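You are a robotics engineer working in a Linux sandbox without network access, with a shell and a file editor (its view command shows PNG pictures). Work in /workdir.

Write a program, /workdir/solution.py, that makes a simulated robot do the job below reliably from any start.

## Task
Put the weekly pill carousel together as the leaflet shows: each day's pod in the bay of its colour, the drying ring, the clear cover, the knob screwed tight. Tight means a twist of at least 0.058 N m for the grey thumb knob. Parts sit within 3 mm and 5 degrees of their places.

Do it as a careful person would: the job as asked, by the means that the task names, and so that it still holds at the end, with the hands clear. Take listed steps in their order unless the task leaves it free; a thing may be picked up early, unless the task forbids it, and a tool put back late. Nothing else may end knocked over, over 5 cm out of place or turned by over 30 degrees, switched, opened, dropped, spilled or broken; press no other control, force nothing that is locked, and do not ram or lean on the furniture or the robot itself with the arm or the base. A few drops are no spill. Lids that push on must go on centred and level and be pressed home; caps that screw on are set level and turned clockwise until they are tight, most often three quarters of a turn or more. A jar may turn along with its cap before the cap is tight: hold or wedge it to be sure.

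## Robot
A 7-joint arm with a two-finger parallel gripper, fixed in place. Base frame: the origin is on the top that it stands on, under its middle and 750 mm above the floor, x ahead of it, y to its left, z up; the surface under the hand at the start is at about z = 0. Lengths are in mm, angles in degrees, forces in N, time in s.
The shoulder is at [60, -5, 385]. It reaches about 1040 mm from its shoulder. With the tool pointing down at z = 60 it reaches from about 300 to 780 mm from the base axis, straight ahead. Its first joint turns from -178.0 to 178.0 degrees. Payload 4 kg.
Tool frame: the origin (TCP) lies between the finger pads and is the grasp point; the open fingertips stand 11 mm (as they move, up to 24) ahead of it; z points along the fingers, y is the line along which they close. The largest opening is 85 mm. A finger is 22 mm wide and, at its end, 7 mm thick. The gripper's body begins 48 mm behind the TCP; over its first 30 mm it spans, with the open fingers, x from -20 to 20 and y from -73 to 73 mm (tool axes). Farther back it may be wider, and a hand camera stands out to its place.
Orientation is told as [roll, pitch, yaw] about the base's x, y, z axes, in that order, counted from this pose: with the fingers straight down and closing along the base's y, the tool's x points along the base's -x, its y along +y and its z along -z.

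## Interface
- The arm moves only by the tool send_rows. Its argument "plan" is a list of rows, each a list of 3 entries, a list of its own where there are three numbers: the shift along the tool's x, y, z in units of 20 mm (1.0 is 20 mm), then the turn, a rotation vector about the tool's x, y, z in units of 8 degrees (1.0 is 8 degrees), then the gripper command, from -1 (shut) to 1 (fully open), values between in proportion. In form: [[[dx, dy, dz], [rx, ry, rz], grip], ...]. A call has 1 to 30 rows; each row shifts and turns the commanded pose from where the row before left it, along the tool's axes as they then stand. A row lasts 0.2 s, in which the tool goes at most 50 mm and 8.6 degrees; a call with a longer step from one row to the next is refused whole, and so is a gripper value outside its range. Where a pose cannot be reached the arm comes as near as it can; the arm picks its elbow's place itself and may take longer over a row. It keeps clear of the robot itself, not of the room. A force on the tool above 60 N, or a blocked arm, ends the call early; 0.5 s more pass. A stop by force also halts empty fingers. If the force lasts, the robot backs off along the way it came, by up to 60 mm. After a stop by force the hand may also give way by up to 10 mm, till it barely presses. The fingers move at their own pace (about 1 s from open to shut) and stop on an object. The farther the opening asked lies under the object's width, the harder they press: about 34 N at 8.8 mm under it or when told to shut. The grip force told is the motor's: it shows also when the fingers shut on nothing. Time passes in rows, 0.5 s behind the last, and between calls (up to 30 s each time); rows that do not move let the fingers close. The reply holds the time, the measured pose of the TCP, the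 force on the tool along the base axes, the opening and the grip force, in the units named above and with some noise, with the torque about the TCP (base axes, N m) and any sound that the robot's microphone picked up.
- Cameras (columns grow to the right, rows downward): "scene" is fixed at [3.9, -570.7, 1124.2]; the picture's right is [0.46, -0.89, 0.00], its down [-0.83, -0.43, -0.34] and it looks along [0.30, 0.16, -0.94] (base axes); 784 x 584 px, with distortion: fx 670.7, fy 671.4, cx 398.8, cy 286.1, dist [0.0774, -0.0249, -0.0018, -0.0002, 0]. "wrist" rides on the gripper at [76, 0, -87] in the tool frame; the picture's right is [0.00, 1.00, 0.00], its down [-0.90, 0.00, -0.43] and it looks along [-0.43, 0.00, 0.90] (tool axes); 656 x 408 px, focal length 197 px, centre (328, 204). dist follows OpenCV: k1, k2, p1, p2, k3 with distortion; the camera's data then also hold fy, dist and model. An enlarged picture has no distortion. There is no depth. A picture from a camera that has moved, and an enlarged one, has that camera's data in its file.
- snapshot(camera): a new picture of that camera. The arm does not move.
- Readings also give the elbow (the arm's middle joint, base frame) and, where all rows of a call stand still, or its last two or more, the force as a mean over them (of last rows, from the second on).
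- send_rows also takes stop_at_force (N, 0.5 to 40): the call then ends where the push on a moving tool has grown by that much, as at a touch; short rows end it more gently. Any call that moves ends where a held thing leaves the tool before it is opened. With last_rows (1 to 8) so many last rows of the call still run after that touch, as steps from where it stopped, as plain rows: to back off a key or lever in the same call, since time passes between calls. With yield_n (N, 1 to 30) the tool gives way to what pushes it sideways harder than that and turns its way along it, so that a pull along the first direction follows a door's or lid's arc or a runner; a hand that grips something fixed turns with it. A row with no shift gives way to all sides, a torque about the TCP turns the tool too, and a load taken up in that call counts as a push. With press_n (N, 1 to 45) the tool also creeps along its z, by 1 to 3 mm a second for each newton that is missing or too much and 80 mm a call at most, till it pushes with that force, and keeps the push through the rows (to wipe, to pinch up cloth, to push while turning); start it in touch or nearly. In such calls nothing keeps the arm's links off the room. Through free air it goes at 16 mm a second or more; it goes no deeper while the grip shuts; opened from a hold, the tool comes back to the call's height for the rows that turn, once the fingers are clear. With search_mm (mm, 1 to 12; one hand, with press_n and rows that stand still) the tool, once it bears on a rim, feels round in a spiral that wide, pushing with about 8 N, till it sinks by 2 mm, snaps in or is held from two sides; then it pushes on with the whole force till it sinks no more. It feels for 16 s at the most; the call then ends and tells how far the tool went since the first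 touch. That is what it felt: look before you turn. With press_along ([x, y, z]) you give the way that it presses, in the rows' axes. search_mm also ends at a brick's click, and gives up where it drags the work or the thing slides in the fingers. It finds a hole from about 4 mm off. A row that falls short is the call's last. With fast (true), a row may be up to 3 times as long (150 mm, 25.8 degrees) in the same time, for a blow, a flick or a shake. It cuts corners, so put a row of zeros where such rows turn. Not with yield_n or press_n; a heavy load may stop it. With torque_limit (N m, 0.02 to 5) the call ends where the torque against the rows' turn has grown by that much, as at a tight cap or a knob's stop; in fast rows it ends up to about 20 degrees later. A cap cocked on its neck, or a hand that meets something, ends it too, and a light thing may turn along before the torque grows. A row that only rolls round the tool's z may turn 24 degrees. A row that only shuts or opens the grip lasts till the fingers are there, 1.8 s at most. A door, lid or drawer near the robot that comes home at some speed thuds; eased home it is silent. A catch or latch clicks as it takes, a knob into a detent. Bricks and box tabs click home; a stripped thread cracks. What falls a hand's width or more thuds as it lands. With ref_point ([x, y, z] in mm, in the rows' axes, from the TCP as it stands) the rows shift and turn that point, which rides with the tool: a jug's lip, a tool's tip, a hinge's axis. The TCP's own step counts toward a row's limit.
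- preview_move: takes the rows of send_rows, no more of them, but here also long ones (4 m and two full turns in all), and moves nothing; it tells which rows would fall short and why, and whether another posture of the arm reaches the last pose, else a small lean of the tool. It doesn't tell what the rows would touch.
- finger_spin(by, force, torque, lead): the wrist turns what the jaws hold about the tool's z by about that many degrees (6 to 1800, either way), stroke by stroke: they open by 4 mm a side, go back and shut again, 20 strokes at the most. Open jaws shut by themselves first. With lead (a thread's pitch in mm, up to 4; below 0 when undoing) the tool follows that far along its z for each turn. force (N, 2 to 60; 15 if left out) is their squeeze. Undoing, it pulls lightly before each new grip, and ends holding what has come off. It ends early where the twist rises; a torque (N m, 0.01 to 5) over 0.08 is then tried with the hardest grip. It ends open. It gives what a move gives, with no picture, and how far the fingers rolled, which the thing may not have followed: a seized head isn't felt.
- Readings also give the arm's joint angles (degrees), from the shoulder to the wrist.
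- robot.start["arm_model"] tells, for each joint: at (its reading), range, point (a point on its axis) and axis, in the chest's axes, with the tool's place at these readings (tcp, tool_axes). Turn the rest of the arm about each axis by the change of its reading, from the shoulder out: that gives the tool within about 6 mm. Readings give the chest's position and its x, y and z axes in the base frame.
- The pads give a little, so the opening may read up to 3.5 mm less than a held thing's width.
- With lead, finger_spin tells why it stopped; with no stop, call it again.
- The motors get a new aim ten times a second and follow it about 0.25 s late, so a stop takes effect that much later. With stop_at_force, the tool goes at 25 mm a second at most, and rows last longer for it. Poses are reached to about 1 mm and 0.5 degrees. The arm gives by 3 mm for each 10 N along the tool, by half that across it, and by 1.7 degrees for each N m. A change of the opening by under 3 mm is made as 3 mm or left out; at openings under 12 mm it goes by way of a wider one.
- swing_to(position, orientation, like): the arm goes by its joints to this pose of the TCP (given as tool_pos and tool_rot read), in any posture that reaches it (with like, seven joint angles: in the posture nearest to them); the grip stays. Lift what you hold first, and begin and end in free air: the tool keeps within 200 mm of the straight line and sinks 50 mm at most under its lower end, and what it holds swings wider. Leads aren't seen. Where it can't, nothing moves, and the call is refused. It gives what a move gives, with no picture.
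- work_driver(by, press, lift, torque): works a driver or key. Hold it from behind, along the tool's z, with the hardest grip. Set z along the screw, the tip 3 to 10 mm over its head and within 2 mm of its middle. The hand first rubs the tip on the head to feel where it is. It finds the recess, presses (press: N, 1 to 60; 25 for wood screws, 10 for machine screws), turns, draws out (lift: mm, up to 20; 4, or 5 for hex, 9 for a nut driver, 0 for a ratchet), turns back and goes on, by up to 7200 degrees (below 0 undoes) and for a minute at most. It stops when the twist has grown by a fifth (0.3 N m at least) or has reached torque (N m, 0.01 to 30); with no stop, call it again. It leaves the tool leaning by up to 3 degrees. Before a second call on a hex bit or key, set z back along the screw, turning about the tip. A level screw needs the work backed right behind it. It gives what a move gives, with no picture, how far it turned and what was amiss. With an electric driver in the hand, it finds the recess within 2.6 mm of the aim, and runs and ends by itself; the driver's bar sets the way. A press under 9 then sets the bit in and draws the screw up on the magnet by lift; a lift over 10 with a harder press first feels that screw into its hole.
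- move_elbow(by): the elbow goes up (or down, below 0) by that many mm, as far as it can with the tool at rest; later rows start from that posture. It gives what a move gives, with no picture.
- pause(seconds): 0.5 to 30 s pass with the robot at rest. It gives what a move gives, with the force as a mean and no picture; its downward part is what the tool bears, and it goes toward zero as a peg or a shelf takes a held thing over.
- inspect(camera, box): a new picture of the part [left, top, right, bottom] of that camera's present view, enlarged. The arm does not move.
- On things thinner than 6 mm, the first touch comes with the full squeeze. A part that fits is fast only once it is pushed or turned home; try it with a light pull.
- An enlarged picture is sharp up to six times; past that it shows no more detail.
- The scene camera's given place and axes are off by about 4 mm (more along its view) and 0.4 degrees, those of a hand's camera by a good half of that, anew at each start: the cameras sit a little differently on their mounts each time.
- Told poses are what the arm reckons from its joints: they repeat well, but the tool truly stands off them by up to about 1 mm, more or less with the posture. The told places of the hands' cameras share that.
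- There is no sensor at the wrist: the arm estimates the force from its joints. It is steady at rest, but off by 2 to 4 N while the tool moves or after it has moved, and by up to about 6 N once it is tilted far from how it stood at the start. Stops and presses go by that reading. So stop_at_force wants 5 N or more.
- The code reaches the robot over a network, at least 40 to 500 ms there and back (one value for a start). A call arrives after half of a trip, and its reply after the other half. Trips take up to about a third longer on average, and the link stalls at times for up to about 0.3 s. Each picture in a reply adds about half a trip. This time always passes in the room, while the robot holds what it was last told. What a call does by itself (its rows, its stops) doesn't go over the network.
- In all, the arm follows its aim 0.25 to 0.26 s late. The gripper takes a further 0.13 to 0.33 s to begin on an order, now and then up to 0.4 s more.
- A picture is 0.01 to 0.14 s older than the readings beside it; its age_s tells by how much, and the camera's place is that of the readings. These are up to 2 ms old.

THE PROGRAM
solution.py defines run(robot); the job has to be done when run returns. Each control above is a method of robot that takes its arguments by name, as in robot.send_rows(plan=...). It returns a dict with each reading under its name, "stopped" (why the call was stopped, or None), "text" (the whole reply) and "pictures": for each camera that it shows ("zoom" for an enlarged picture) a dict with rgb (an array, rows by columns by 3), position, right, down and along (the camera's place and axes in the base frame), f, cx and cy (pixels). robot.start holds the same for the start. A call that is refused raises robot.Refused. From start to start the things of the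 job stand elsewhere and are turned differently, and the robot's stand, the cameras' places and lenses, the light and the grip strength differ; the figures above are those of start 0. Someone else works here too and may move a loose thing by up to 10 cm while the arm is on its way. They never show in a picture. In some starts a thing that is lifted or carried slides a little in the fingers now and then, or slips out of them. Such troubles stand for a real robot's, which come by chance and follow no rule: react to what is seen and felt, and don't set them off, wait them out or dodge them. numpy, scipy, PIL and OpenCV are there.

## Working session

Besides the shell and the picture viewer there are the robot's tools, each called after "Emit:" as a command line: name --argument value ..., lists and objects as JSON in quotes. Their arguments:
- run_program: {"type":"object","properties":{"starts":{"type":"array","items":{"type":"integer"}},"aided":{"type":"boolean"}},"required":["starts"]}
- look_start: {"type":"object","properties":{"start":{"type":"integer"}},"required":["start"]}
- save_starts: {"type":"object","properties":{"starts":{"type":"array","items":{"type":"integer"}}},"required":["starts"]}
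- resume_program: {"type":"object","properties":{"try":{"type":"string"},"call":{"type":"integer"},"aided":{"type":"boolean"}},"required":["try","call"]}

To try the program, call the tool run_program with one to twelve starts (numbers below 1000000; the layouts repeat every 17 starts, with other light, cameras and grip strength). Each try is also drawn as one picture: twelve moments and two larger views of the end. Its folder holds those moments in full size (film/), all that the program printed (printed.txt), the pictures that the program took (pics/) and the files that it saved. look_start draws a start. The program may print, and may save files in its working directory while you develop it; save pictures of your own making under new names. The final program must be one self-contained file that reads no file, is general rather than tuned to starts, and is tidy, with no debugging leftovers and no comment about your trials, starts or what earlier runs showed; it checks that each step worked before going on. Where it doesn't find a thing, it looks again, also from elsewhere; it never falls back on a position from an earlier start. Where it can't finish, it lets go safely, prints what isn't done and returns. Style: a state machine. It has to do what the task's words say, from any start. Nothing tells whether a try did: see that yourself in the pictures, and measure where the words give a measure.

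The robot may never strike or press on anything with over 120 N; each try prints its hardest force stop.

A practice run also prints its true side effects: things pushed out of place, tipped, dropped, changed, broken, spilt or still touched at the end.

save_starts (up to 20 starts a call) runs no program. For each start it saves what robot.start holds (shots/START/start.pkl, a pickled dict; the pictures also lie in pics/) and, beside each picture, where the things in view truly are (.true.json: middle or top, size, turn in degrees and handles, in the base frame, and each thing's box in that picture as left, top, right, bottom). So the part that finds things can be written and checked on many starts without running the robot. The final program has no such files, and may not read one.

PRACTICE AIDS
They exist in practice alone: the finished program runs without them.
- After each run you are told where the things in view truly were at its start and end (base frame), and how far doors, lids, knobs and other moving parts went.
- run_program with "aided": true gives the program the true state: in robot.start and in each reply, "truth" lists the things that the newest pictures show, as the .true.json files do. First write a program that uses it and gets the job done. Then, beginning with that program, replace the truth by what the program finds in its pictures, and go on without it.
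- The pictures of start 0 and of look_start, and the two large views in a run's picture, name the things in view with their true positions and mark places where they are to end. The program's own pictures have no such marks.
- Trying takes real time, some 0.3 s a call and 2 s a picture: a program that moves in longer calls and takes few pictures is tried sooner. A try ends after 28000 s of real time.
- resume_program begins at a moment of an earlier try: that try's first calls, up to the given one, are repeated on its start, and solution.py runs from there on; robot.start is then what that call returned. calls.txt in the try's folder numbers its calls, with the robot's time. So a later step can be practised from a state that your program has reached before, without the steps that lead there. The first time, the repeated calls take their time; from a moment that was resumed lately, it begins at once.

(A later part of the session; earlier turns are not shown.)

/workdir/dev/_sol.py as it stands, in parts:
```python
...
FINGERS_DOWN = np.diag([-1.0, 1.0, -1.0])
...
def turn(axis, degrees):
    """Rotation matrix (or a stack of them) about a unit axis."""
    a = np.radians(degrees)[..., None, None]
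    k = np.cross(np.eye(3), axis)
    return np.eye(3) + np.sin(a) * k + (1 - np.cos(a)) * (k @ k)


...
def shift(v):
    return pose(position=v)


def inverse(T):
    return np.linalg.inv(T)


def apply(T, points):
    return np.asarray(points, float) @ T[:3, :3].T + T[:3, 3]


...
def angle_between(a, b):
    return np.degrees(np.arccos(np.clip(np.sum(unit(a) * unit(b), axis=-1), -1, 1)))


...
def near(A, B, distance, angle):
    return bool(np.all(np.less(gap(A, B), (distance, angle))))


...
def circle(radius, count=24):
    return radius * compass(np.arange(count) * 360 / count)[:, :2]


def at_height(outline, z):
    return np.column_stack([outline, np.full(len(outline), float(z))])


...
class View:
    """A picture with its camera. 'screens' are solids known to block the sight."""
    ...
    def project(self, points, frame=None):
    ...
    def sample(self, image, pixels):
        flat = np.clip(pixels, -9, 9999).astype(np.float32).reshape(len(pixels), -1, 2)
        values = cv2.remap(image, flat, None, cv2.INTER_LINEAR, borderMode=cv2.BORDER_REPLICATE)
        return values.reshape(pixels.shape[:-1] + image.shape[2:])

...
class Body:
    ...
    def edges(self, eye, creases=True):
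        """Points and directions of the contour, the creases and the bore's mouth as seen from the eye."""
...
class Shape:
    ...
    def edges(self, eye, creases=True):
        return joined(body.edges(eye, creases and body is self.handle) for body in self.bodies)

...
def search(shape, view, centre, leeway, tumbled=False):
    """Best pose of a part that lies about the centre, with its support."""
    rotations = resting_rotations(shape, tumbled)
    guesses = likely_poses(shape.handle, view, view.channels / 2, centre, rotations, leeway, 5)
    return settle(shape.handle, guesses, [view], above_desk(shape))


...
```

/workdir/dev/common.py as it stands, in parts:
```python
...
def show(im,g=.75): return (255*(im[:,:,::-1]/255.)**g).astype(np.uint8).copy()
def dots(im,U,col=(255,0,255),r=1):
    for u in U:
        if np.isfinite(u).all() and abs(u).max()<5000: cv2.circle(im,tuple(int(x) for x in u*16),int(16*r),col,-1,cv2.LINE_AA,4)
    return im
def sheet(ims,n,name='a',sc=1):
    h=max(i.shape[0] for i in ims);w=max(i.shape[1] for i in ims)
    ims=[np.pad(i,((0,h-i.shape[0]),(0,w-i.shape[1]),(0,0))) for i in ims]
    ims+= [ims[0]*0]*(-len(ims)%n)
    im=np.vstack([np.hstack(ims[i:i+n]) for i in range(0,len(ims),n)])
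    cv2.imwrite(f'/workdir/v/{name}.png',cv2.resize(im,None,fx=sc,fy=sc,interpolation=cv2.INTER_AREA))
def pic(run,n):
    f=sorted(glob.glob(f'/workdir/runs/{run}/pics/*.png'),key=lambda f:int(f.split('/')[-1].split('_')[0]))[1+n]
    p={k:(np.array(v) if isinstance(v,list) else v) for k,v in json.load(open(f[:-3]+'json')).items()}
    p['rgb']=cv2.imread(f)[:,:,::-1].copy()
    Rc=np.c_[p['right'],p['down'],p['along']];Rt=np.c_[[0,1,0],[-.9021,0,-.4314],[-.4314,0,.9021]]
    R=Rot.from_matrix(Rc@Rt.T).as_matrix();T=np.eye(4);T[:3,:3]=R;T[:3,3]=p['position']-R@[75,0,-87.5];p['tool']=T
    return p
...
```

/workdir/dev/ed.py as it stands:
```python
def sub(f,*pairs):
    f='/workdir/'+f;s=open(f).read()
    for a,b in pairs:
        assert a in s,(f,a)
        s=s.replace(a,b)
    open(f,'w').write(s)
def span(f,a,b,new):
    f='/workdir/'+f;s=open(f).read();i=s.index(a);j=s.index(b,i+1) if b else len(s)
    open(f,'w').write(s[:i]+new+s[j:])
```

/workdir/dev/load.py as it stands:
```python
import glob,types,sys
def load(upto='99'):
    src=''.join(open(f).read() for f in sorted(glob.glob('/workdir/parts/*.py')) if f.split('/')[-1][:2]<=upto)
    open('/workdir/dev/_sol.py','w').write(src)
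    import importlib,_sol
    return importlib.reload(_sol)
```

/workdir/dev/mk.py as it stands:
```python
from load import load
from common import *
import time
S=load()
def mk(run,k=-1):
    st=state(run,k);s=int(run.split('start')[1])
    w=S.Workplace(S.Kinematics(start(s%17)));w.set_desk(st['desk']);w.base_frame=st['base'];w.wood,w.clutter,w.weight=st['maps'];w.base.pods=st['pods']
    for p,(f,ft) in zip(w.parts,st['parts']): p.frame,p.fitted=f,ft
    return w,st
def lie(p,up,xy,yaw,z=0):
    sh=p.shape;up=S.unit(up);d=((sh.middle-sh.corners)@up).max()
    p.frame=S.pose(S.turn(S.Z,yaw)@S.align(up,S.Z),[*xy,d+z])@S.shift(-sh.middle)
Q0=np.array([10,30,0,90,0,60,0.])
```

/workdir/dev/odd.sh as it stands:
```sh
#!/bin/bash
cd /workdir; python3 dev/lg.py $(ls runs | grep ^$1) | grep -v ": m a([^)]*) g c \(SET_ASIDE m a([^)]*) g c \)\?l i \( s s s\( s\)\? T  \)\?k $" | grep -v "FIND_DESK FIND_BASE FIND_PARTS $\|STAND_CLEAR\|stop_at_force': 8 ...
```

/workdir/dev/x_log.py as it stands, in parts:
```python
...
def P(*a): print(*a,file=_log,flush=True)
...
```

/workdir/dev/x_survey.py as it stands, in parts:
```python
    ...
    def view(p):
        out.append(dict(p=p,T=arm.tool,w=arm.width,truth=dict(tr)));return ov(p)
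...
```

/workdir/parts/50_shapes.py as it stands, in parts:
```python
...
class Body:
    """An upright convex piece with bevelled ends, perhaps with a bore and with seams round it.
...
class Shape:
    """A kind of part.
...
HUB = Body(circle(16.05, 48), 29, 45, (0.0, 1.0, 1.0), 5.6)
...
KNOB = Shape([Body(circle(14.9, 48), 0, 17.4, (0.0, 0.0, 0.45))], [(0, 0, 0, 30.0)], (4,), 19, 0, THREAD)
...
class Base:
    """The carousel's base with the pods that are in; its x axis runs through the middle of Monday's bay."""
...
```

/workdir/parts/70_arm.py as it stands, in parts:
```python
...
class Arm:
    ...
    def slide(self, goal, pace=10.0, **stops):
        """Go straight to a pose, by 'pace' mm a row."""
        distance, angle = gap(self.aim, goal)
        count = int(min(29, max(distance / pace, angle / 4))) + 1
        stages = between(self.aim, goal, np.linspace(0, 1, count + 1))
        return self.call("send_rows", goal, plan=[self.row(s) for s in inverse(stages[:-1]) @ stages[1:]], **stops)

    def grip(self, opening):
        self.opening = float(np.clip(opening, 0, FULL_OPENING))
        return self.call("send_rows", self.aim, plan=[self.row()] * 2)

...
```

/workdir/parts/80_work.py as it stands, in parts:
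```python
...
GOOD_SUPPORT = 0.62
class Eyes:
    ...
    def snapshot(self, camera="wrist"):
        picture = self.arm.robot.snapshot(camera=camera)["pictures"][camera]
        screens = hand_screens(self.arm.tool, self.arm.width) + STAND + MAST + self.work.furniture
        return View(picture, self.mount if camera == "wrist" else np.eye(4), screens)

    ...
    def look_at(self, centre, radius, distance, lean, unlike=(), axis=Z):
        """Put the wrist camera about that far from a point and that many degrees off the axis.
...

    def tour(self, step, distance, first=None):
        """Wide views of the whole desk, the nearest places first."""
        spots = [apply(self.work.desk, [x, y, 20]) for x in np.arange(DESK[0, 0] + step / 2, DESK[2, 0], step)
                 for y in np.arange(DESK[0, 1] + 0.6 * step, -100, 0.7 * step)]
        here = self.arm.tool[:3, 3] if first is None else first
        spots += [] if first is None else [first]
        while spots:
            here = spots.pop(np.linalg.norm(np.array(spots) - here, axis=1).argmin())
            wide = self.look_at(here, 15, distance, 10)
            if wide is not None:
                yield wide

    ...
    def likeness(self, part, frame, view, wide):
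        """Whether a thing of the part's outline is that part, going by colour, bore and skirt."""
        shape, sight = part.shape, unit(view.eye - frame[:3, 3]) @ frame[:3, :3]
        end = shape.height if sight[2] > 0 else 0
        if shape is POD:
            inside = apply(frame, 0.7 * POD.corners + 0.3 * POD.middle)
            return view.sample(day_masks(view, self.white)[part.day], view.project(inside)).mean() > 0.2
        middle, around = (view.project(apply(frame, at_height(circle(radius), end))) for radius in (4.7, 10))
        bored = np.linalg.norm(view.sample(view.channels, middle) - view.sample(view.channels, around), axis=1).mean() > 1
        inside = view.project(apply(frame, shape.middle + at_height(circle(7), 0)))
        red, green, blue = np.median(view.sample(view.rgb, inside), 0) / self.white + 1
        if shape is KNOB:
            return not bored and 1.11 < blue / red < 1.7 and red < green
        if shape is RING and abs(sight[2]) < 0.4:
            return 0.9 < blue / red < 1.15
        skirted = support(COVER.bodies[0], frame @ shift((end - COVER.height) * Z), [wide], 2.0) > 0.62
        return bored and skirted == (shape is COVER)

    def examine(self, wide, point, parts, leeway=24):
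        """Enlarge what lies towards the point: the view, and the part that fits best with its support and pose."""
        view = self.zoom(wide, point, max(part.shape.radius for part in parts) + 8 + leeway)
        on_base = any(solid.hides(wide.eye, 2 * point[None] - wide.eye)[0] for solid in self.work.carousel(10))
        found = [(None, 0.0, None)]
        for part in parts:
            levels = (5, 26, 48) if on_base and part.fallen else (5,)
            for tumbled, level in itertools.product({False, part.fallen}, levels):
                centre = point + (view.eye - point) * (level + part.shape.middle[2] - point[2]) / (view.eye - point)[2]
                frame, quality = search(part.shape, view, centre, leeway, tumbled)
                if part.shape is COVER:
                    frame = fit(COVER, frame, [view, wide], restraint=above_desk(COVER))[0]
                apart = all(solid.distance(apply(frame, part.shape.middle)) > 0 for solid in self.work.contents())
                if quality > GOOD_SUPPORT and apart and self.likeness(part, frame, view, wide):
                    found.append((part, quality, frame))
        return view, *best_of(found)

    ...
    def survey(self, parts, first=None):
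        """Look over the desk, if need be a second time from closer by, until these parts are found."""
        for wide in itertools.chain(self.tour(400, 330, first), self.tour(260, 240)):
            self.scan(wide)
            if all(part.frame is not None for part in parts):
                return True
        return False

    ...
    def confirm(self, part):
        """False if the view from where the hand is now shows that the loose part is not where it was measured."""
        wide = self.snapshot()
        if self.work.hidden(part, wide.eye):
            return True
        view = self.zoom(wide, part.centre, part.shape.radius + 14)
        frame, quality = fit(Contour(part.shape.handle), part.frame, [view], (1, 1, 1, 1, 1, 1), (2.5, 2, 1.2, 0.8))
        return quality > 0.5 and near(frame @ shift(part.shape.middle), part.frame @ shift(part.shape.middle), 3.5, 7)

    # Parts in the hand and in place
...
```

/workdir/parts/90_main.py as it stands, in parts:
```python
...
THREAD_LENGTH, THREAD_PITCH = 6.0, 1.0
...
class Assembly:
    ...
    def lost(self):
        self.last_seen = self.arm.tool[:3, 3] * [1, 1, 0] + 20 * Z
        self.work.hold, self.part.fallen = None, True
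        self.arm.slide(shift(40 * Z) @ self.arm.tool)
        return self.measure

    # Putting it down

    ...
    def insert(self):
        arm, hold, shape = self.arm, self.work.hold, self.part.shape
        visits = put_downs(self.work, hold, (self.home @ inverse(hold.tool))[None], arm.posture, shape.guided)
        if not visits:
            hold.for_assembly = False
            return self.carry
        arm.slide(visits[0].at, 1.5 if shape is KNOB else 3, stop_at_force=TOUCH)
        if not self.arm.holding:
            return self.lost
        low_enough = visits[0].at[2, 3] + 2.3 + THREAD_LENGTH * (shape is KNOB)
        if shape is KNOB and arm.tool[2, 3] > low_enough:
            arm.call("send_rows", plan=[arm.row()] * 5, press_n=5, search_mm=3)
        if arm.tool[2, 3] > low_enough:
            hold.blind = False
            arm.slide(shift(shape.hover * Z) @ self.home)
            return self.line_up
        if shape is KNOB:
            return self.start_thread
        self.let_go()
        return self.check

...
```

```bash
cd /workdir; cat parts/60_find.py; cat dev/build.py; sed -n '1,12p' solution.py; sed -n '538p;1283p;1419p;1743p' solution.py
```

```text
# ----------------------------------------------------------------------------
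# Finding the desk, the base and the parts
# ----------------------------------------------------------------------------

def plane_grid(x0, x1, y0, y1, step, z=0.0):
    x, y = np.meshgrid(np.arange(x0, x1, step), np.arange(y0, y1, step))
    return np.stack([x, y, np.full(x.shape, z)], -1).astype(float)


def within(outline, points, border=0.0):
    """Which points lie in a rectangle, grown by the border."""
    return ((points[..., :2] > outline[0] - border) & (points[..., :2] < outline[2] + border)).all(-1)


class Desk:
    """The edges by which the workplace is recognised."""

    middle = np.r_[DESK.mean(0), 0]

    def __init__(self):
        self.lines = joined([dotted(at_height(DESK, 0)[[3, 0, 1, 2]], 20, closed=False),
                             dotted(at_height(MAT, 0), 15),
                             dotted(at_height(ORGANISER, 0)[:2], 10, closed=False),
                             dotted(at_height(ORGANISER, ORGANISER_HEIGHT)[[2, 3, 0]], 10, closed=False)])
        self.screens = [Prism(pose(), ORGANISER, 0, ORGANISER_HEIGHT, -3), leaflet(pose()), shelf(pose())]

    def edges(self, eye):
        points, tangents = self.lines
        shown = ~np.any([solid.hides(eye, points) for solid in self.screens], axis=0)
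        return points[shown], tangents[shown]


def guess_desk(views, count):
    """The likeliest poses of the desk, going by its dark mat alone."""
    cell = 15.0
    ground = plane_grid(-1500, 1800, -1700, 1700, cell)
    darkness, looks = np.zeros((2, *ground.shape[:2]))
    for view in views:
        seen = view.sees(ground) & (unit(view.eye - ground)[..., 2] > 0.35)
        colour = view.sample(cv2.blur(view.rgb, (3, 3)), view.project(ground)) + 1.0
        light = colour.max(2)
        seen &= light - colour.min(2) < 0.33 * np.maximum(light, 60)
        darkness += seen * np.tanh(5 * np.log(0.52 * np.percentile(view.rgb.max(2), 80) / light))
        looks += seen
    darkness = np.float32(darkness / np.maximum(looks, 2))
    patch = plane_grid(-840, 841, -840, 841, cell)
    guesses = []
    for yaw in np.arange(0.0, 360.0, 3.0):
        local = patch @ turn(Z, yaw) + Desk.middle
        expected = np.where(within(MAT, local), 1.5, -1.0 * within(DESK, local) - 0.5 * within(MAT, local, 120))
        expected[within(rectangle(-150, 600, -120, 210), local)] = 0
        score = cv2.matchTemplate(darkness, np.float32(expected), cv2.TM_CCORR)
        spot = np.unravel_index(score.argmax(), score.shape)
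        guesses.append((score[spot], pose(turn(Z, yaw), ground[spot] - patch[0, 0]) @ shift(-Desk.middle)))
    scores = np.array([score for score, _ in guesses])
    return [guesses[i][1] for i in np.argsort(-scores) if scores[i] == np.roll(scores, 3 - i)[:7].max()][:count]


def find_desk(views, scene):
    """Pose of the desk and the share of its edges that the wrist's views and the scene camera bear out."""
    model, flat = Desk(), (200, 200, 0.01, 0.001, 0.001, 20)

    def refined(guess):
        return fit(model, guess, views, flat, (60, 45, 30, 20, 12, 8))[0]

    def hits(frame):
        apparent = fit(model, frame, [scene], (4, 4, 4, 0.2, 0.2, 0.2), (25, 12, 8))[0]
        return np.r_[confirmed(model, frame, views, 7.0), confirmed(model, apparent, [scene], 5.0)]

    guesses = guess_desk(views + [scene], 3) + guess_desk([scene], 2) + guess_desk(views, 2)
    rough = distinct(map(refined, guesses))
    fine = distinct(refined(frame @ shift(step * X)) for frame in rough for step in range(-320, 321, 80))
    best = max(fine, key=lambda frame: np.where(hits(frame), 1, -1.5).sum())
    return best, hits(best).sum() / max(len(hits(best)), 200)


DAYS = ("Monday", "Tuesday", "Wednesday", "Thursday", "Friday", "Saturday", "Sunday")
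HUES = np.array([358, 27, 53, 112, 176, 220, 280])
HUE_SPREADS = np.array([16, 13, 14, 30, 21, 20, 30])
LEAST_SATURATIONS = np.array([0.5, 0.66, 0.6, 0.4, 0.45, 0.56, 0.4])


def hue_and_saturation(view, white):
    balanced = cv2.GaussianBlur(view.rgb.astype(np.float32) / np.float32(white), (0, 0), 0.8)
    hue, _, value = cv2.split(cv2.cvtColor(balanced, cv2.COLOR_RGB2HSV))
    return hue, (value - balanced.min(2)) / np.maximum(value, 32)


def day_masks(view, white, vividness=1.0):
    """For each day, where the picture has its colour."""
    hue, saturation = hue_and_saturation(view, white)
    return [((abs((hue - centre + 180) % 360 - 180) < spread) & (saturation > vividness * least)).astype(np.uint8)
            for centre, spread, least in zip(HUES, HUE_SPREADS, LEAST_SATURATIONS)]


def wood_mask(view, white):
    hue, saturation = hue_and_saturation(view, white)
    return ((abs(hue - 36) < 14) & (saturation > 0.33) & (saturation < 0.68)).astype(np.float32)


def spot_base(view, desk, base, masks):
    """The rough pose of a wheel of the seven colours, and how well the picture shows it (0 to 1)."""
    cell = 4.0
    ground = apply(desk, plane_grid(*DESK[[0, 2]].T.ravel(), cell))
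    colours = []
    for day, mask in enumerate(masks):
        points = ground + (base.FLOOR + POD.height * (day in base.pods)) * Z
        colours.append(cv2.blur(view.sample(np.float32(mask), view.project(points)) * view.sees(points), (11, 11)))
    best = (desk, 0.0)
    for yaw in np.arange(0.0, 360.0, 4.0):
        offsets = np.rint(52 / cell * compass(yaw + base.BAY_STEP * np.arange(7))).astype(int)
        score = np.mean([np.roll(colour, (-dy, -dx), (0, 1)) for colour, (dx, dy, _) in zip(colours, offsets)], 0)
        spot = np.unravel_index(score.argmax(), score.shape)
        best = best_of([best, (pose(desk[:3, :3] @ turn(Z, yaw), ground[spot]), score[spot])])
    return best


def spot_parts(view, desk, masks):
    """Rough places of likely parts: (day, point) for a coloured blob, (None, point) for a small disc."""
    cell = 2.0
    plane = apply(desk, plane_grid(*DESK[[0, 2]].T.ravel(), cell, 25.0))
    pixels = view.project(plane)
    seen = view.sees(plane[::2, ::2]) & (unit(view.eye - plane[::2, ::2])[..., 2] > 0.55)
    seen = cv2.resize(np.uint8(seen), plane.shape[1::-1], interpolation=cv2.INTER_NEAREST)
    inner = cv2.erode(seen, np.ones((15, 15), np.uint8)) > 0
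    spots, coloured = [], np.zeros(seen.shape, np.float32)
    for day, mask in enumerate(masks):
        flat = cv2.morphologyEx(view.sample(mask, pixels) * seen, cv2.MORPH_CLOSE, np.ones((5, 5), np.uint8))
        coloured += flat
        _, _, stats, centres = cv2.connectedComponentsWithStats(flat)
        for area, (column, row) in zip(stats[1:, 4] * cell ** 2, np.rint(centres[1:]).astype(int)):
            if area > 600 and inner[row, column]:
                spots.append((day, plane[row, column]))
    maps = edge_maps(view.sample(view.channels, pixels) / 2)
    angles = np.arange(24) * 15.0
    score = np.max([np.mean([np.roll(maps[k % 12], (-dy, -dx), (0, 1))
                             for k, (dx, dy, _) in enumerate(np.rint(radius / cell * compass(angles)).astype(int))], 0)
                    for radius in (14.5, 16.5, 18.5)], 0)
    score *= inner & (cv2.blur(coloured, (11, 11)) < 0.3)
    peaks = np.argwhere((score > 0.5) & (score == cv2.dilate(score, np.ones((15, 15), np.uint8))))
    return spots + [(None, plane[tuple(peak)]) for peak in sorted(peaks, key=lambda p: -score[tuple(p)])[:8]]


def resting_rotations(shape, tumbled):
    """Rotations in which a part may lie, its two ends taken as alike: leaning a little or, if tumbled, anyhow."""
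    leans = [(0, 360), (14, 60), (27, 30), (42, 24), (58, 20), (74, 18), (90, 15)]
    leans = leans[:7 if tumbled and shape is not COVER else 3 if shape.round else 2]
    tilts = [turn(compass(way), lean) for lean, step in leans for way in np.arange(0.0, 360.0, step)]
    yaws = np.arange(0.0, 360.0, 360 if shape.round else 15 if tumbled else 10)
    return [turn(Z, yaw) @ tilt for tilt in tilts for yaw in yaws]


def above_desk(shape):
    """A restraint for fit(): no part sinks into the desk."""
    return lambda frame: [min(0, frame[2, 3], apply(frame, shape.handle.rings[0])[:, 2].min()) / 0.5]


def right_way_up(shape, frame, views):
    """The pose or its upside-down twin, whichever has the mark on the end where the pictures show it."""
    if shape.mark is None:
        return frame
    facing = [unit(view.eye - apply(frame, shape.middle)) @ frame[:3, 2] for view in views]
    view, sees_top = views[np.abs(facing).argmax()], max(facing, key=abs) > 0
    points, tangents = shape.mark.line
    pixels, normals = view.lines(apply(frame, points + sees_top * shape.height * Z), tangents @ frame[:3, :3].T)
    reach = shape.mark.reach * view.scale(frame[:3, 3])
    offsets, strength = view.nearest_edges(pixels, normals, reach)
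    marked = np.percentile(strength * (abs(offsets) < reach), 60) > 3.5 * EDGE_STRENGTH
    return frame if marked == (sees_top == shape.mark.on_top) else frame @ shape.flip


def search(shape, view, centre, leeway, tumbled=False):
    """Best pose of a part that lies about the centre, with its support."""
    rotations = resting_rotations(shape, tumbled)
    guesses = likely_poses(shape.handle, view, view.channels / 2, centre, rotations, leeway, 5)
    return settle(shape.handle, guesses, [view], above_desk(shape))


import glob,sys
src=''.join(open(f).read() for f in sorted(glob.glob('/workdir/parts/*.py')))
for f in sys.argv[1:]: src+='\n\n'+open(f).read()
open('/workdir/solution.py','w').write(src)
compile(src,'s','exec')
import itertools
from collections import Counter
from dataclasses import dataclass, field

import cv2
import numpy as np
from scipy.sparse.csgraph import dijkstra
from scipy.spatial.transform import Rotation

# ----------------------------------------------------------------------------
# Poses: 4 x 4 matrices, lengths in mm, angles in degrees
# ----------------------------------------------------------------------------
COVERED_BASE = Shape([Body(circle(80, 96), 0, 55, (0.0, 1.0, 1.0)), Body(HUB.outline, 55, 71, (0.0, 1.0, 1.0), HUB.bore)])
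        R = np.array([turn(Z, out) @ tilt @ turn(Z, yaw) @ FINGERS_DOWN for tilt in tilts for yaw in range(15, 360, 30)])
        bored = np.linalg.norm(view.sample(view.channels, middle) - view.sample(view.channels, around), axis=1).mean() > 1
        for group in itertools.chain([views, [self.eyes.snapshot("scene")]], ([wide] for wide in self.eyes.tour(400, 330))):
```

```bash
cd /workdir/dev; grep -h "'by': 15" ../runs/02*/log.txt | sed -E "s/.*'torque': ([0-9.]+).*STOP (.*)/\1:\2/" | tr '\n' ' '; cat > /tmp/e.py <<'EOF'
from ed import *
open('/workdir/parts/00_head.py','w').write('''"""Put the weekly pill carousel together: seven pods, the drying ring, the cover and the knob.

The wrist camera finds the desk, the base and each part by fitting their outlines to its pictures.
Each part is measured, taken, measured again in the hand, lined up over its place, lowered until it
touches and then checked by sight. A part that cannot go straight to its place is set down and taken
anew. The state machine is the class Assembly, at the end of the file.
"""

''')
sub('parts/50_shapes.py',
("COVERED_BASE = Shape([Body(circle(80, 96), 0, 55, (0.0, 1.0, 1.0)), Body(HUB.outline, 55, 71, (0.0, 1.0, 1.0), HUB.bore)])",
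"""COVERED_BASE = Shape([Body(circle(80, 96), 0, 55, (0.0, 1.0, 1.0)),
                      Body(HUB.outline, 55, 71, (0.0, 1.0, 1.0), HUB.bore)])"""))
sub('parts/80_work.py',
("""        R = np.array([turn(Z, out) @ tilt @ turn(Z, yaw) @ FINGERS_DOWN for tilt in tilts for yaw in range(15, 360, 30)])
""","""        rolls = turn(Z, np.arange(15.0, 360.0, 30.0)) @ FINGERS_DOWN
        R = np.concatenate([turn(Z, out) @ tilt @ rolls for tilt in tilts])
"""),
("""        middle, around = (view.project(apply(frame, at_height(circle(radius), end))) for radius in (4.7, 10))
        bored = np.linalg.norm(view.sample(view.channels, middle) - view.sample(view.channels, around), axis=1).mean() > 1
""","""        middle, around = (view.sample(view.channels, view.project(apply(frame, at_height(circle(radius), end))))
                          for radius in (4.7, 10))
        bored = np.linalg.norm(middle - around, axis=1).mean() > 1
"""),
("levels = (5, 26, 48) if","levels = (5, 26, 48, 72) if"),
("""        return quality > 0.5 and near(frame @ shift(part.shape.middle), part.frame @ shift(part.shape.middle), 3.5, 7)
""","""        to_middle = shift(part.shape.middle)
        return quality > GOOD_SUPPORT and near(frame @ to_middle, part.frame @ to_middle, 3.5, 7)
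"""),
('''        """Look over the desk, if need be a second time from closer by, until these parts are found."""
        for wide in itertools.chain(self.tour(400, 330, first), self.tour(260, 240)):
''','''        """Look over the desk, if need be again from other places, until these parts are found."""
        for wide in itertools.chain(self.tour(400, 330, first), self.tour(260, 240), self.tour(320, 220, first, 35)):
'''),
("def tour(self, step, distance, first=None):","def tour(self, step, distance, first=None, lean=10):"),
("wide = self.look_at(here, 15, distance, 10)","wide = self.look_at(here, 15, distance, lean)"))
sub('parts/90_main.py',
("""        for group in itertools.chain([views, [self.eyes.snapshot("scene")]], ([wide] for wide in self.eyes.tour(400, 330))):
""","""        further = ([wide] for wide in self.eyes.tour(400, 330))
        for group in itertools.chain([views, [self.eyes.snapshot("scene")]], further):
"""),
("visits[0].at[2, 3] + 2.3 + THREAD_LENGTH * (shape is KNOB)","visits[0].at[2, 3] + (THREAD_LENGTH + 2.3 if shape is KNOB else 5)"),
("""        self.arm.slide(shift(40 * Z) @ self.arm.tool)
        return self.measure
""","""        self.arm.slide(shift(40 * Z) @ self.arm.tool)
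        over_base = np.linalg.norm(self.last_seen - self.work.base_frame[:3, 3]) < Base.RADIUS
        return self.check if over_base else self.measure
"""))
open('/workdir/dev/x_drop.py','w').write('''
_dice=np.random.default_rng();_dropped=Counter();_lu=Assembly.line_up
def _line_up(s):
    if not _dropped[s.part] and s.part.name[:7] in DROP:
        _dropped[s.part]+=1;dx,dy,dz=DROP[s.part.name[:7]]
        s.arm.slide(shift([dx,dy,dz])@s.arm.aim);o=s.arm.opening;s.arm.grip(o+12);s.arm.grip(o);P('DROPPED')
    return _lu(s)
Assembly.line_up=_line_up
''')
EOF
python3 - <<'EOF'
import sys; sys.path.insert(0,'/workdir/dev'); exec(open('/tmp/e.py').read())
EOF
echo "DROP={'Wednesd':(0,0,0),'Monday\'':(0,0,-45),'Friday\'':(10,10,0),'the dry':(0,0,0),'the cov':(0,0,-20),'the kno':(0,0,-20)}" > x_d1.py
cd ..; python3 dev/build.py dev/x_log.py dev/x_drop.py dev/x_d1.py;  python3 dev/lint.py
```

```text
0.11:None 1.0 0.11:None 1.0 0.11:None 0.0 0.11:None 1.0 0.11:None 1.0 0.11:None 1.0 0.11:None 1.0 0.11:None 1.0 0.11:None 1.0 0.11:None 1.0 0.11:None 5.0 0.11:None 1.0 0.11:None 2.0 0.11:None 1.0 0.11:None 1.0 0.11:None 1.0 0.11:None 0.0 0.11:None 2.0 unused globals set()
unused attrs {'SWIVELS'}
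long [] lines 1977
```

Emit:
run_program --starts '[137,141,143]' --aided true

```text
start 137: the program ran to its end; ended at 928 s after 562 calls; force stops 0; side effects: none; picture: runs/023_start137/film.png
truly, at the start (base frame, mm): pill carousel base middle [464.0, 352.0, 40.0], turned 0.0 degrees; monday pod middle [105.0, 386.0, 22.0], turned 179.0 degrees; tuesday pod middle [314.0, 261.0, 26.0], turned 119.0 degrees; wednesday pod middle [563.0, 82.0, 17.0], turned 48.0 degrees; thursday pod middle [109.0, 309.0, 23.0], turned -177.0 degrees; friday pod middle [301.0, 516.0, 17.0], turned -128.0 degrees; saturday pod middle [397.0, 124.0, 17.0], turned 147.0 degrees; sunday pod middle [198.0, 529.0, 17.0], turned 5.0 degrees; drying ring middle [506.0, 175.0, 12.0], turned 146.0 degrees; clear cover middle [805.0, 377.0, 31.0], turned -110.0 degrees; grey thumb knob middle [767.0, 161.0, 18.0], turned 169.0 degrees
truly, at the end (base frame, mm): pill carousel base middle [464.0, 352.0, 40.0], turned 0.0 degrees; monday pod middle [463.0, 303.0, 31.0], turned -90.0 degrees; tuesday pod middle [424.0, 321.0, 31.0], turned -142.0 degrees; wednesday pod middle [414.0, 363.0, 31.0], turned 167.0 degrees; thursday pod middle [442.0, 396.0, 31.0], turned 114.0 degrees; friday pod middle [486.0, 396.0, 31.0], turned 64.0 degrees; saturday pod middle [513.0, 362.0, 31.0], turned 12.0 degrees; sunday pod middle [502.0, 321.0, 31.0], turned -38.0 degrees; drying ring middle [464.0, 351.0, 37.0], turned -172.0 degrees; clear cover middle [464.0, 352.0, 48.0], turned -102.0 degrees; grey thumb knob middle [464.0, 352.0, 80.0], turned -156.0 degrees; pod board middle [220.0, 335.0, 5.0], turned 0.0 degrees; upper organiser drawer middle [248.0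, 660.0, 67.0], slid to 0.0 (shut 0.0, open 130.0); desk organiser middle [330.0, 663.0, 55.0], turned 0.0 degrees; lower organiser drawer middle [248.0, 659.0, 17.0], slid to 1.5 (shut 0.0, open 130.0); carousel leaflet middle [701.0, 610.0, 134.0], turned 0.0 degrees
truly, parts that move: upper organiser drawer slides from 0 (shut) to 130 (open) mm: 0 at the start, 0 to 0 on the way, 0 at the end; lower organiser drawer slides from 0 (shut) to 130 (open) mm: 1.5 at the start, 1.5 to 1.5 on the way, 1.5 at the end; binder clip jaw turns from 0 (shut) to 40 (open) degrees: -0 at the start, -0 to -0 on the way, -0 at the end

start 141: the program ran to its end; ended at 1047 s after 634 calls; force stops 0; side effects: none; picture: runs/023_start141/film.png
truly, at the start (base frame, mm): pill carousel base middle [499.0, 345.0, 40.0], turned 10.0 degrees; monday pod middle [177.0, 427.0, 26.0], turned 144.0 degrees; tuesday pod middle [128.0, 313.0, 26.0], turned 23.0 degrees; wednesday pod middle [913.0, 206.0, 26.0], turned -53.0 degrees; thursday pod middle [381.0, 481.0, 17.0], turned -89.0 degrees; friday pod middle [401.0, 79.0, 17.0], turned -157.0 degrees; saturday pod middle [351.0, 370.0, 22.0], turned 123.0 degrees; sunday pod middle [398.0, 188.0, 17.0], turned -89.0 degrees; drying ring middle [492.0, 183.0, 12.0], turned -104.0 degrees; clear cover middle [729.0, 399.0, 30.0], turned 93.0 degrees; grey thumb knob middle [568.0, 196.0, 9.0], turned 34.0 degrees
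truly, at the end (base frame, mm): pill carousel base middle [545.0, 410.0, 40.0], turned 10.0 degrees; monday pod middle [554.0, 361.0, 31.0], turned -81.0 degrees; tuesday pod middle [511.0, 373.0, 31.0], turned -132.0 degrees; wednesday pod middle [495.0, 412.0, 31.0], turned 177.0 degrees; thursday pod middle [517.0, 451.0, 31.0], turned 125.0 degrees; friday pod middle [559.0, 457.0, 31.0], turned 73.0 degrees; saturday pod middle [591.0, 428.0, 31.0], turned 23.0 degrees; sunday pod middle [588.0, 386.0, 31.0], turned -29.0 degrees; drying ring middle [545.0, 409.0, 37.0], turned -127.0 degrees; clear cover middle [545.0, 409.0, 48.0], turned 147.0 degrees; grey thumb knob middle [545.0, 410.0, 80.0], turned 27.0 degrees; pod board middle [229.0, 324.0, 5.0], turned -2.0 degrees; desk organiser middle [330.0, 663.0, 55.0], turned 0.0 degrees; upper organiser drawer middle [248.0, 660.0, 67.0], slid to 0.0 (shut 0.0, open 130.0); lower organiser drawer middle [248.0, 659.0, 17.0], slid to 1.5 (shut 0.0, open 130.0); carousel leaflet middle [709.0, 629.0, 134.0], turned 0.0 degrees
truly, parts that move: upper organiser drawer slides from 0 (shut) to 130 (open) mm: 0 at the start, 0 to 0 on the way, 0 at the end; binder clip jaw turns from 0 (shut) to 40 (open) degrees: -0 at the start, -0 to -0 on the way, -0 at the end; lower organiser drawer slides from 0 (shut) to 130 (open) mm: 1.5 at the start, 1.5 to 1.5 on the way, 1.5 at the end

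start 143: the program ran to its end; ended at 1003 s after 533 calls; force stops 0; side effects: none; picture: runs/023_start143/film.png
truly, at the start (base frame, mm): pill carousel base middle [634.0, -130.0, 40.0], turned -47.0 degrees; monday pod middle [340.0, -166.0, 17.0], turned -62.0 degrees; tuesday pod middle [568.0, 178.0, 17.0], turned 31.0 degrees; wednesday pod middle [642.0, -300.0, 17.0], turned 135.0 degrees; thursday pod middle [381.0, 11.0, 26.0], turned 60.0 degrees; friday pod middle [463.0, -324.0, 17.0], turned 28.0 degrees; saturday pod middle [413.0, 158.0, 17.0], turned -167.0 degrees; sunday pod middle [545.0, 1.0, 26.0], turned -174.0 degrees; drying ring middle [548.0, -375.0, 12.0], turned 162.0 degrees; clear cover middle [930.0, -397.0, 31.0], turned -161.0 degrees; grey thumb knob middle [594.0, -462.0, 9.0], turned -61.0 degrees; pod board middle [433.0, 5.0, 5.0], turned -45.0 degrees; clear tape middle [290.0, 128.0, 9.0]; upper organiser drawer middle [678.0, 256.0, 67.0], slid to 0.0 (shut 0.0, open 130.0); white plastic pouch middle [243.0, 176.0, 6.0]
truly, at the end (base frame, mm): pill carousel base middle [635.0, -130.0, 40.0], turned -47.0 degrees; monday pod middle [598.0, -163.0, 31.0], turned -136.0 degrees; tuesday pod middle [585.0, -122.0, 31.0], turned 172.0 degrees; wednesday pod middle [610.0, -87.0, 31.0], turned 120.0 degrees; thursday pod middle [653.0, -84.0, 31.0], turned 69.0 degrees; friday pod middle [682.0, -114.0, 31.0], turned 17.0 degrees; saturday pod middle [676.0, -158.0, 31.0], turned -34.0 degrees; sunday pod middle [638.0, -180.0, 31.0], turned -86.0 degrees; drying ring middle [635.0, -131.0, 37.0], turned -162.0 degrees; clear cover middle [634.0, -130.0, 48.0], turned -82.0 degrees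; grey thumb knob middle [635.0, -130.0, 80.0], turned -11.0 degrees; desk organiser middle [737.0, 201.0, 55.0], turned -45.0 degrees; upper organiser drawer middle [678.0, 256.0, 67.0], slid to 0.0 (shut 0.0, open 130.0); lower organiser drawer middle [676.0, 255.0, 17.0], slid to 1.5 (shut 0.0, open 130.0); carousel leaflet middle [966.0, -91.0, 134.0], turned -46.0 degrees; pod board middle [433.0, 5.0, 5.0], turned -45.0 degrees
truly, parts that move: upper organiser drawer slides from 0 (shut) to 130 (open) mm: 0 at the start, 0 to 0 on the way, 0 at the end; lower organiser drawer slides from 0 (shut) to 130 (open) mm: 1.5 at the start, 1.5 to 1.5 on the way, 1.5 at the end; binder clip jaw turns from 0 (shut) to 40 (open) degrees: -0 at the start, -0 to -0 on the way, -0 at the end
```

```bash
cd /workdir; dev/odd.sh 023 | grep -v "^   L.*\(REFUSED\|TRAVEL\|stop_at\)"
```

```text
== 023_start137
   L35 #64 send_rows {} pos[414.6, 362.9, 158.4] F[0.1, 1.8, -2.1] M[-0.13, 0.0, -0.09] w54.9 STOP None heard: thud
L23 65s cpu19 #43 Wednesday': m a(t0,c2) g c l LOST k 
L70 151s cpu30 #117 Monday's p: m a(t0,c60) g c l LOST k 
   L93 measure True c[198.6 528.7 17.5] yaw5 tilt2.0 ERR[ 0.6 -0.3 0.5] tyaw5.0 ttilt0 q0.70/1 pic92
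   L154 #246 swing_to {'position': [238.64630467482374, 366.1451031536442, 89.40506363535631]} pos[246.4, 378.5, 89.3] F[-1.4, 0.1, -1.8] M[0.09, -0.1, -0.1] w41.9 STOP the held thing left t
   L178 seated False [ 0.4 -2.4 5.1] [-1.6 -0.3 1.3] q0.73/1 pic160 [443.0, 404.0, 46.0] 107
   L181 examine [486.4 396.5 31. ] -> Friday's pod c[489. 412. 60.3] yaw-169 tilt3.8 ERR[46. 8. 14.3] tyaw150.0 ttilt107 0.80 q0.80/8 pic163
L138 291s cpu46 #225 Friday's p: m a(t30,c39) g c LOST m FIND_AGAIN m a(t15,c25) g c l LOST k m a(t90,c44) g c SET_ASIDE m a(t0,c1) g c l i k 
   L225 measure True c[108. 308.9 21.9] yaw-177 tilt19.0 ERR[-1. -0.1 -1.1] tyaw-177.0 ttilt19 q0.71/1 pic202
L220 478s cpu91 #350 Thursday's: m a(t15,c86) g c l i c SET_ASIDE m a(t0,c0) g c l i k 
   L280 #444 send_rows {} pos[464.0, 351.3, 149.6] F[-1.3, 0.0, -1.8] M[0.12, -0.32, -0.05] w40.9 STOP None heard: thud
L268 566s cpu101 #423 the drying: m a(t0,c3) g c l LOST k 
L289 602s cpu106 #455 the cover: m a(t30,c39) g c l LOST k 
   L330 examine [473.8 399.2 25. ] -> the knob c[470.2 388.4 77.4] yaw3 tilt66.5 ERR[ 6.2 36.4 -8.6] tyaw-149.0 ttilt0 0.83 q0.86/8 pic289
   L331 examine [421.8 405.6 25. ] -> the knob c[454.1 356.5 73.5] yaw5 tilt35.5 ERR[ -9.9 4.5 -12.5] tyaw-149.0 ttilt0 0.85 q0.85/8 pic290
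   L333 examine [503.1 312.9 25. ] -> the knob c[526. 296.9 28.6] yaw19 tilt64.2 ERR[ 62. -55.1 -57.4] tyaw-149.0 ttilt0 0.84 q0.84/8 pic293
   L334 examine [515.4 352.8 25. ] -> the knob c[540.3 323.2 24.1] yaw33 tilt73.9 ERR[ 76.3 -28.8 -61.9] tyaw-149.0 ttilt0 0.73 q0.88/8 pic294
   L337 seated False [0.4 0.2 5.9] [ 0.4 -0.3 88.1] q0.00/0 pic295 [464.0, 352.0, 86.0] 0
   L344 seated True [0.4 0.2 5.9] [ 0.4 -0.3 88.1] q0.00/0 pic299 [464.0, 352.0, 86.0] 0
L309 647s cpu113 #487 the knob: m a(t0,c55) g c l LOST k m a(t0,c1) g  s s s T  k 
== 023_start141
   L5 base None q0.27/4 pic10 true[528.0, 385.0]10.0
   L6 base None q0.24/4 pic12 true[545.0, 410.0]10.0
   L7 base None q0.29/4 pic14 true[545.0, 410.0]10.0
   L8 base None q0.16/4 pic16 true[545.0, 410.0]10.0
   L9 calibrate False [0. 0. 0.] [0. 0. 0.]/10 white[100. 100. 100.]
L1 0s cpu0 #0 : FIND_DESK FIND_BASE FIND_BASE FIND_PARTS 
L30 88s cpu23 #61 Wednesday': m a(t30,c85) g c SET_ASIDE m a(t0,c0) g c l LOST k m a(t0,c0) g c l i k 
L136 272s cpu50 #211 Monday's p: m a(t0,c19) g c l LOST k 
   L232 confirm True q0.66/1 pic201
L204 406s cpu67 #320 Friday's p: m a(t0,c25) g c l LOST k m a(t150,c87) g c SET_ASIDE m a(t90,c4) g c SET_ASIDE m a(t0,c0) g c l i k 
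   L279 measure False c[380.5 480.5 17.4] yaw-89 tilt0.7 ERR[ 15.5 -23.5 0.4] tyaw-84.0 ttilt0 q0.00/0 pic237
L277 615s cpu113 #443 Thursday's: m FIND_AGAIN m a(t15,c44) g c l i k 
L306 673s cpu122 #488 the drying: m a(t0,c3) g c l LOST k 
L326 709s cpu127 #520 the cover: m a(t15,c26) g c l LOST k 
   L364 seated False [-0.2 0.7 6.1] [-0.8 1.3 1.7] q0.94/1 pic309 [545.0, 410.0, 86.0] 0
   L369 examine [521.4 468.1 25. ] -> the knob c[508.6 463.8 73.1] yaw30 tilt81.7 ERR[-36.4 53.8 -12.9] tyaw35.0 ttilt0 0.72 q0.72/8 pic314
   L374 examine [506.9 380.2 25. ] -> the knob c[515.5 355.8 70.8] yaw-38 tilt85.2 ERR[-29.5 -54.2 -15.2] tyaw35.0 ttilt0 0.69 q0.69/8 pic320
   L375 examine [489.1 420.3 25. ] -> the knob c[471.3 420.4 22.9] yaw1 tilt67.4 ERR[-73.7 10.4 -63.1] tyaw35.0 ttilt0 0.72 q0.74/8 pic321
   L379 seated False [-0.5 0.8 5.7] [ 0.3 1. 89.1] q0.00/0 pic323 [545.0, 410.0, 86.0] 0
   L386 seated True [-0.5 0.8 5.7] [ 0.3 1. 89.1] q0.00/0 pic327 [545.0, 410.0, 86.0] 0
L346 755s cpu134 #554 the knob: m a(t0,c8) g c l LOST k m a(t0,c1) g  s s s T  k 
== 023_start143
   L35 #78 send_rows {} pos[610.3, -86.1, 156.3] F[-0.6, -2.0, 0.8] M[0.14, -0.15, 0.05] w54.8 STOP None heard: thud
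L23 102s cpu27 #55 Wednesday': m a(t0,c1) g c l LOST k 
   L55 in_hand True c[563.3 177.1 72.1] yaw31 tilt25.1 ERR[-4.7 -0.9 5.1] tyaw31.0 ttilt0 hold[ 9.3 -0.3 29. ] 69.0 q0.90/2 pic63
   L61 measure True c[ 459.1 -425.2 16.4] yaw-60 tilt1.4 ERR[ 1.1 1.8 -0.6] tyaw-60.0 ttilt0 q0.70/1 pic67
L82 269s cpu50 #153 Monday's p: m a(t15,c26) g c l LOST k 
   L164 #285 send_rows {} pos[690.7, -104.6, 158.4] F[0.1, 0.2, 1.0] M[-0.11, 0.19, -0.05] w54.8 STOP None heard: thud
   L175 seated False [10.2 5.4 8.3] [ 2.6 -25.4 1.2] q0.00/0 pic167 [690.0, -108.0, 39.0] 26
L151 429s cpu70 #263 Friday's p: m a(t0,c0) g c l LOST k m a(t44,c159) g c l i k 
   L229 confirm False q0.51/1 pic215
   L243 #411 send_rows {} pos[633.2, -130.1, 150.4] F[-0.2, -0.3, -0.5] M[0.05, 0.06, 0.12] w41.2 STOP None heard: thud
L220 592s cpu98 #374 the drying: m a(t0,c3) g m a(t0,c3) g c l LOST k 
L252 658s cpu111 #422 the cover: m a(t57,c76) g c l LOST k 
   L290 seated False [-0.5 0.2 6.4] [0.5 0.9 0.5] q0.93/1 pic264 [634.0, -131.0, 86.0] 0
   L296 examine [ 628.7 -175.6 25. ] -> the knob c[ 643.7 -190.4 58.2] yaw5 tilt87.5 ERR[ 9.7 -59.4 -27.8] tyaw-6.0 ttilt0 0.82 q0.89/8 pic271
   L300 seated False [-0.4 0. 6. ] [ 1.2 -0.1 133.6] q0.00/0 pic273 [634.0, -131.0, 86.0] 0
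   L307 seated True [-0.4 0. 6. ] [ 1.2 -0.1 133.6] q0.00/0 pic277 [634.0, -131.0, 86.0] 0
L272 712s cpu118 #455 the knob: m a(t0,c10) g c l LOST k m a(t0,c1) g  s s s s T  k 
```

```bash
cd /workdir/dev; cat > t18.py <<'EOF'
from mk import *
import re,pickle
cases=[]
for f in sorted(glob.glob('/workdir/runs/0[12]*/log.txt')):
    run=f.split('/')[-2]
    if run<'013': continue
    for l in open(f):
        m=re.search(r"examine \[([^\]]*)\] -> (the knob|the drying ring|the cover) c\[([^\]]*)\].*tilt([\d.]+) ERR\[([^\]]*)\].* ([\d.]+) q[\d.]+/(\d+) pic(\d+)",l)
        if m:
            v=lambda s:np.array([float(x) for x in s.split()])
            cases.append((run,int(m[8]),m[2],v(m[3]),float(m[4]),np.linalg.norm(v(m[5])),float(m[6])))
print(len(cases),[(c[0],c[1],c[2][4:],c[4],round(c[5]),c[6]) for c in cases if c[5]>20])
pickle.dump(cases,open('/tmp/cases.pkl','wb'))
ims=[]
for run,n,name,c,tilt,err,q in cases:
    if err>20:
        wk,st=mk(run);p=pic(run,n);v=S.View(p,st['mount']);sh={'the knob':S.KNOB,'the cover':S.COVER}.get(name,S.RING)
        fr,qq=S.search(sh,v,c,4,tilt>30)
        P=S.apply(fr,sh.handle.edges(S.apply(S.inverse(fr),v.eye))[0]);u=v.project(P)
        im=dots(show(p['rgb']),u,r=1.5);x,y=u.mean(0).astype(int);r=int(np.ptp(u,axis=0).max());im=np.pad(im,((r,r),(r,r),(0,0)))[y:y+2*r,x:x+2*r]
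        ims.append(cv2.resize(im,(200,200)))
sheet(ims,6)
EOF
python3 t18.py
```

```text
355 [('013_start42', 240, 'cover', 58.2, 43, 0.75), ('013_start42', 241, 'cover', 33.8, 51, 0.66), ('013_start42', 242, 'cover', 74.1, 58, 0.79), ('013_start42', 249, 'cover', 17.5, 69, 0.64), ('013_start42', 250, 'cover', 15.2, 67, 0.67), ('013_start42', 274, 'cover', 15.6, 28, 0.69), ('013_start46', 252, 'cover', 0.7, 187, 0.69), ('020_start102', 265, 'cover', 31.2, 208, 0.64), ('020_start102', 271, 'cover', 26.8, 184, 0.78), ('023_start137', 289, 'knob', 66.5, 38, 0.83), ('023_start137', 293, 'knob', 64.2, 101, 0.84), ('023_start137', 294, 'knob', 73.9, 102, 0.73), ('023_start141', 314, 'knob', 81.7, 66, 0.72), ('023_start141', 320, 'knob', 85.2, 64, 0.69), ('023_start141', 321, 'knob', 67.4, 98, 0.72), ('023_start143', 271, 'knob', 87.5, 66, 0.82)]
```

View /workdir/v/a.png

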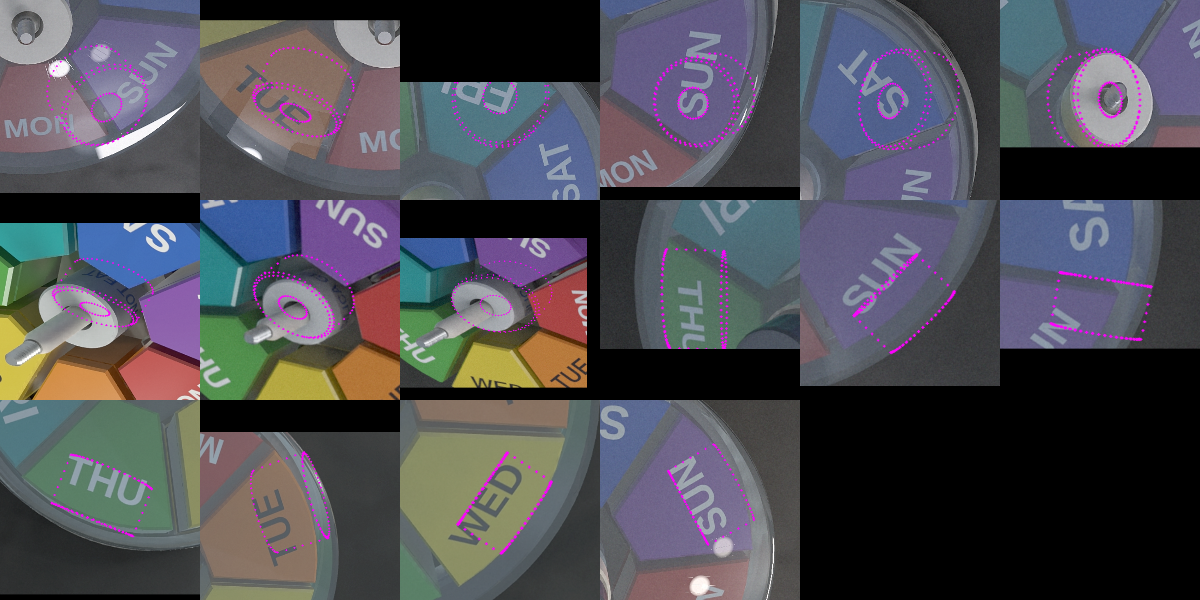

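```bash
cd /workdir/dev; cat > t19.py <<'EOF'
from mk import *
import pickle
cases=pickle.load(open('/tmp/cases.pkl','rb'))
def stats(v,fr,white):
    sh=S.KNOB
    P=np.vstack([sh.middle+k*(sh.corners-sh.middle) for k in (.25,.5,.75)])
    rgb=v.sample(cv2.blur(v.rgb,(5,5)),v.project(S.apply(fr,P)))/white+1;r,g,b=rgb.T
    return ((b/r>1.08)&(b/r<1.7)&(r<g)&(g<b)).mean(),np.median(b/r),np.median(g/r)
T=[];F=[]
for run,n,name,c,tilt,err,q in cases:
    if name!='the knob': continue
    try: wk,st=mk(run)
    except Exception: continue
    p=pic(run,n);v=S.View(p,st['mount'])
    if err<20:
        fr,qq=S.search(S.KNOB,v,c,4,tilt>30);T.append((*stats(v,fr,st['white']),qq,tilt))
    else:
        for level in (5,26,48,72):
            cc=c+(v.eye-c)*(level+8.7-c[2])/(v.eye-c)[2]
            fr,qq=S.search(S.KNOB,v,cc,24,True);F.append((*stats(v,fr,st['white']),qq))
T=np.array(T);F=np.array(F);print(len(T),T.min(0),T.max(0));print(T[np.argsort(T[:,0])[:5]]);print(F[np.argsort(-F[:,0])[:8]])
EOF
python3 t19.py
```

```text
102 [0.71 1.14 1.05 0.8  0.5 ] [ 1.    1.29  1.11  1.   35.5 ]
[[ 0.71  1.24  1.09  0.88  0.5 ]
 [ 0.75  1.25  1.09  0.83  1.2 ]
 [ 0.81  1.25  1.08  0.85  1.5 ]
 [ 0.81  1.14  1.05  0.91 26.2 ]
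 [ 0.83  1.26  1.1   0.98  0.6 ]]
[[0.62 1.24 1.16 0.66]
 [0.56 1.26 1.06 0.82]
 [0.56 1.27 1.03 0.79]
 [0.54 1.16 1.15 0.68]
 [0.5  1.16 1.32 0.64]
 [0.5  1.29 0.98 0.85]
 [0.5  0.92 1.05 0.74]
 [0.5  0.92 1.05 0.68]]
```

```bash
cd /workdir/dev; python3 - <<'EOF'
s=open('t19.py').read()
s=s.replace("return ((b/r>1.08)&(b/r<1.7)&(r<g)&(g<b)).mean(),np.median(b/r),np.median(g/r)","d=S.angle_between(rgb,[1,1.08,1.22]);return np.percentile(d,[50,65,80])")
s=s.replace("np.argsort(T[:,0])","np.argsort(-T[:,1])").replace("np.argsort(-F[:,0])","np.argsort(F[:,1])")
exec(s)
EOF
```

```text
102 [0.33 0.49 0.55 0.8  0.5 ] [ 1.64  2.14  5.26  1.   35.5 ]
[[ 1.64  2.14  2.85  0.91 26.2 ]
 [ 0.87  1.79  2.38  0.92  0.5 ]
 [ 1.33  1.44  1.5   1.    2.6 ]
 [ 1.22  1.34  1.52  1.    1.  ]
 [ 1.17  1.29  1.35  0.96  1.5 ]]
[[1.52 4.6  8.58 0.66]
 [4.65 4.97 5.05 0.82]
 [2.83 5.62 6.35 0.84]
 [1.86 5.9  6.52 0.79]
 [1.28 6.17 6.72 0.82]
 [4.6  6.23 6.85 0.83]
 [4.13 6.96 7.33 0.85]
 [6.8  7.08 7.25 0.84]]
```

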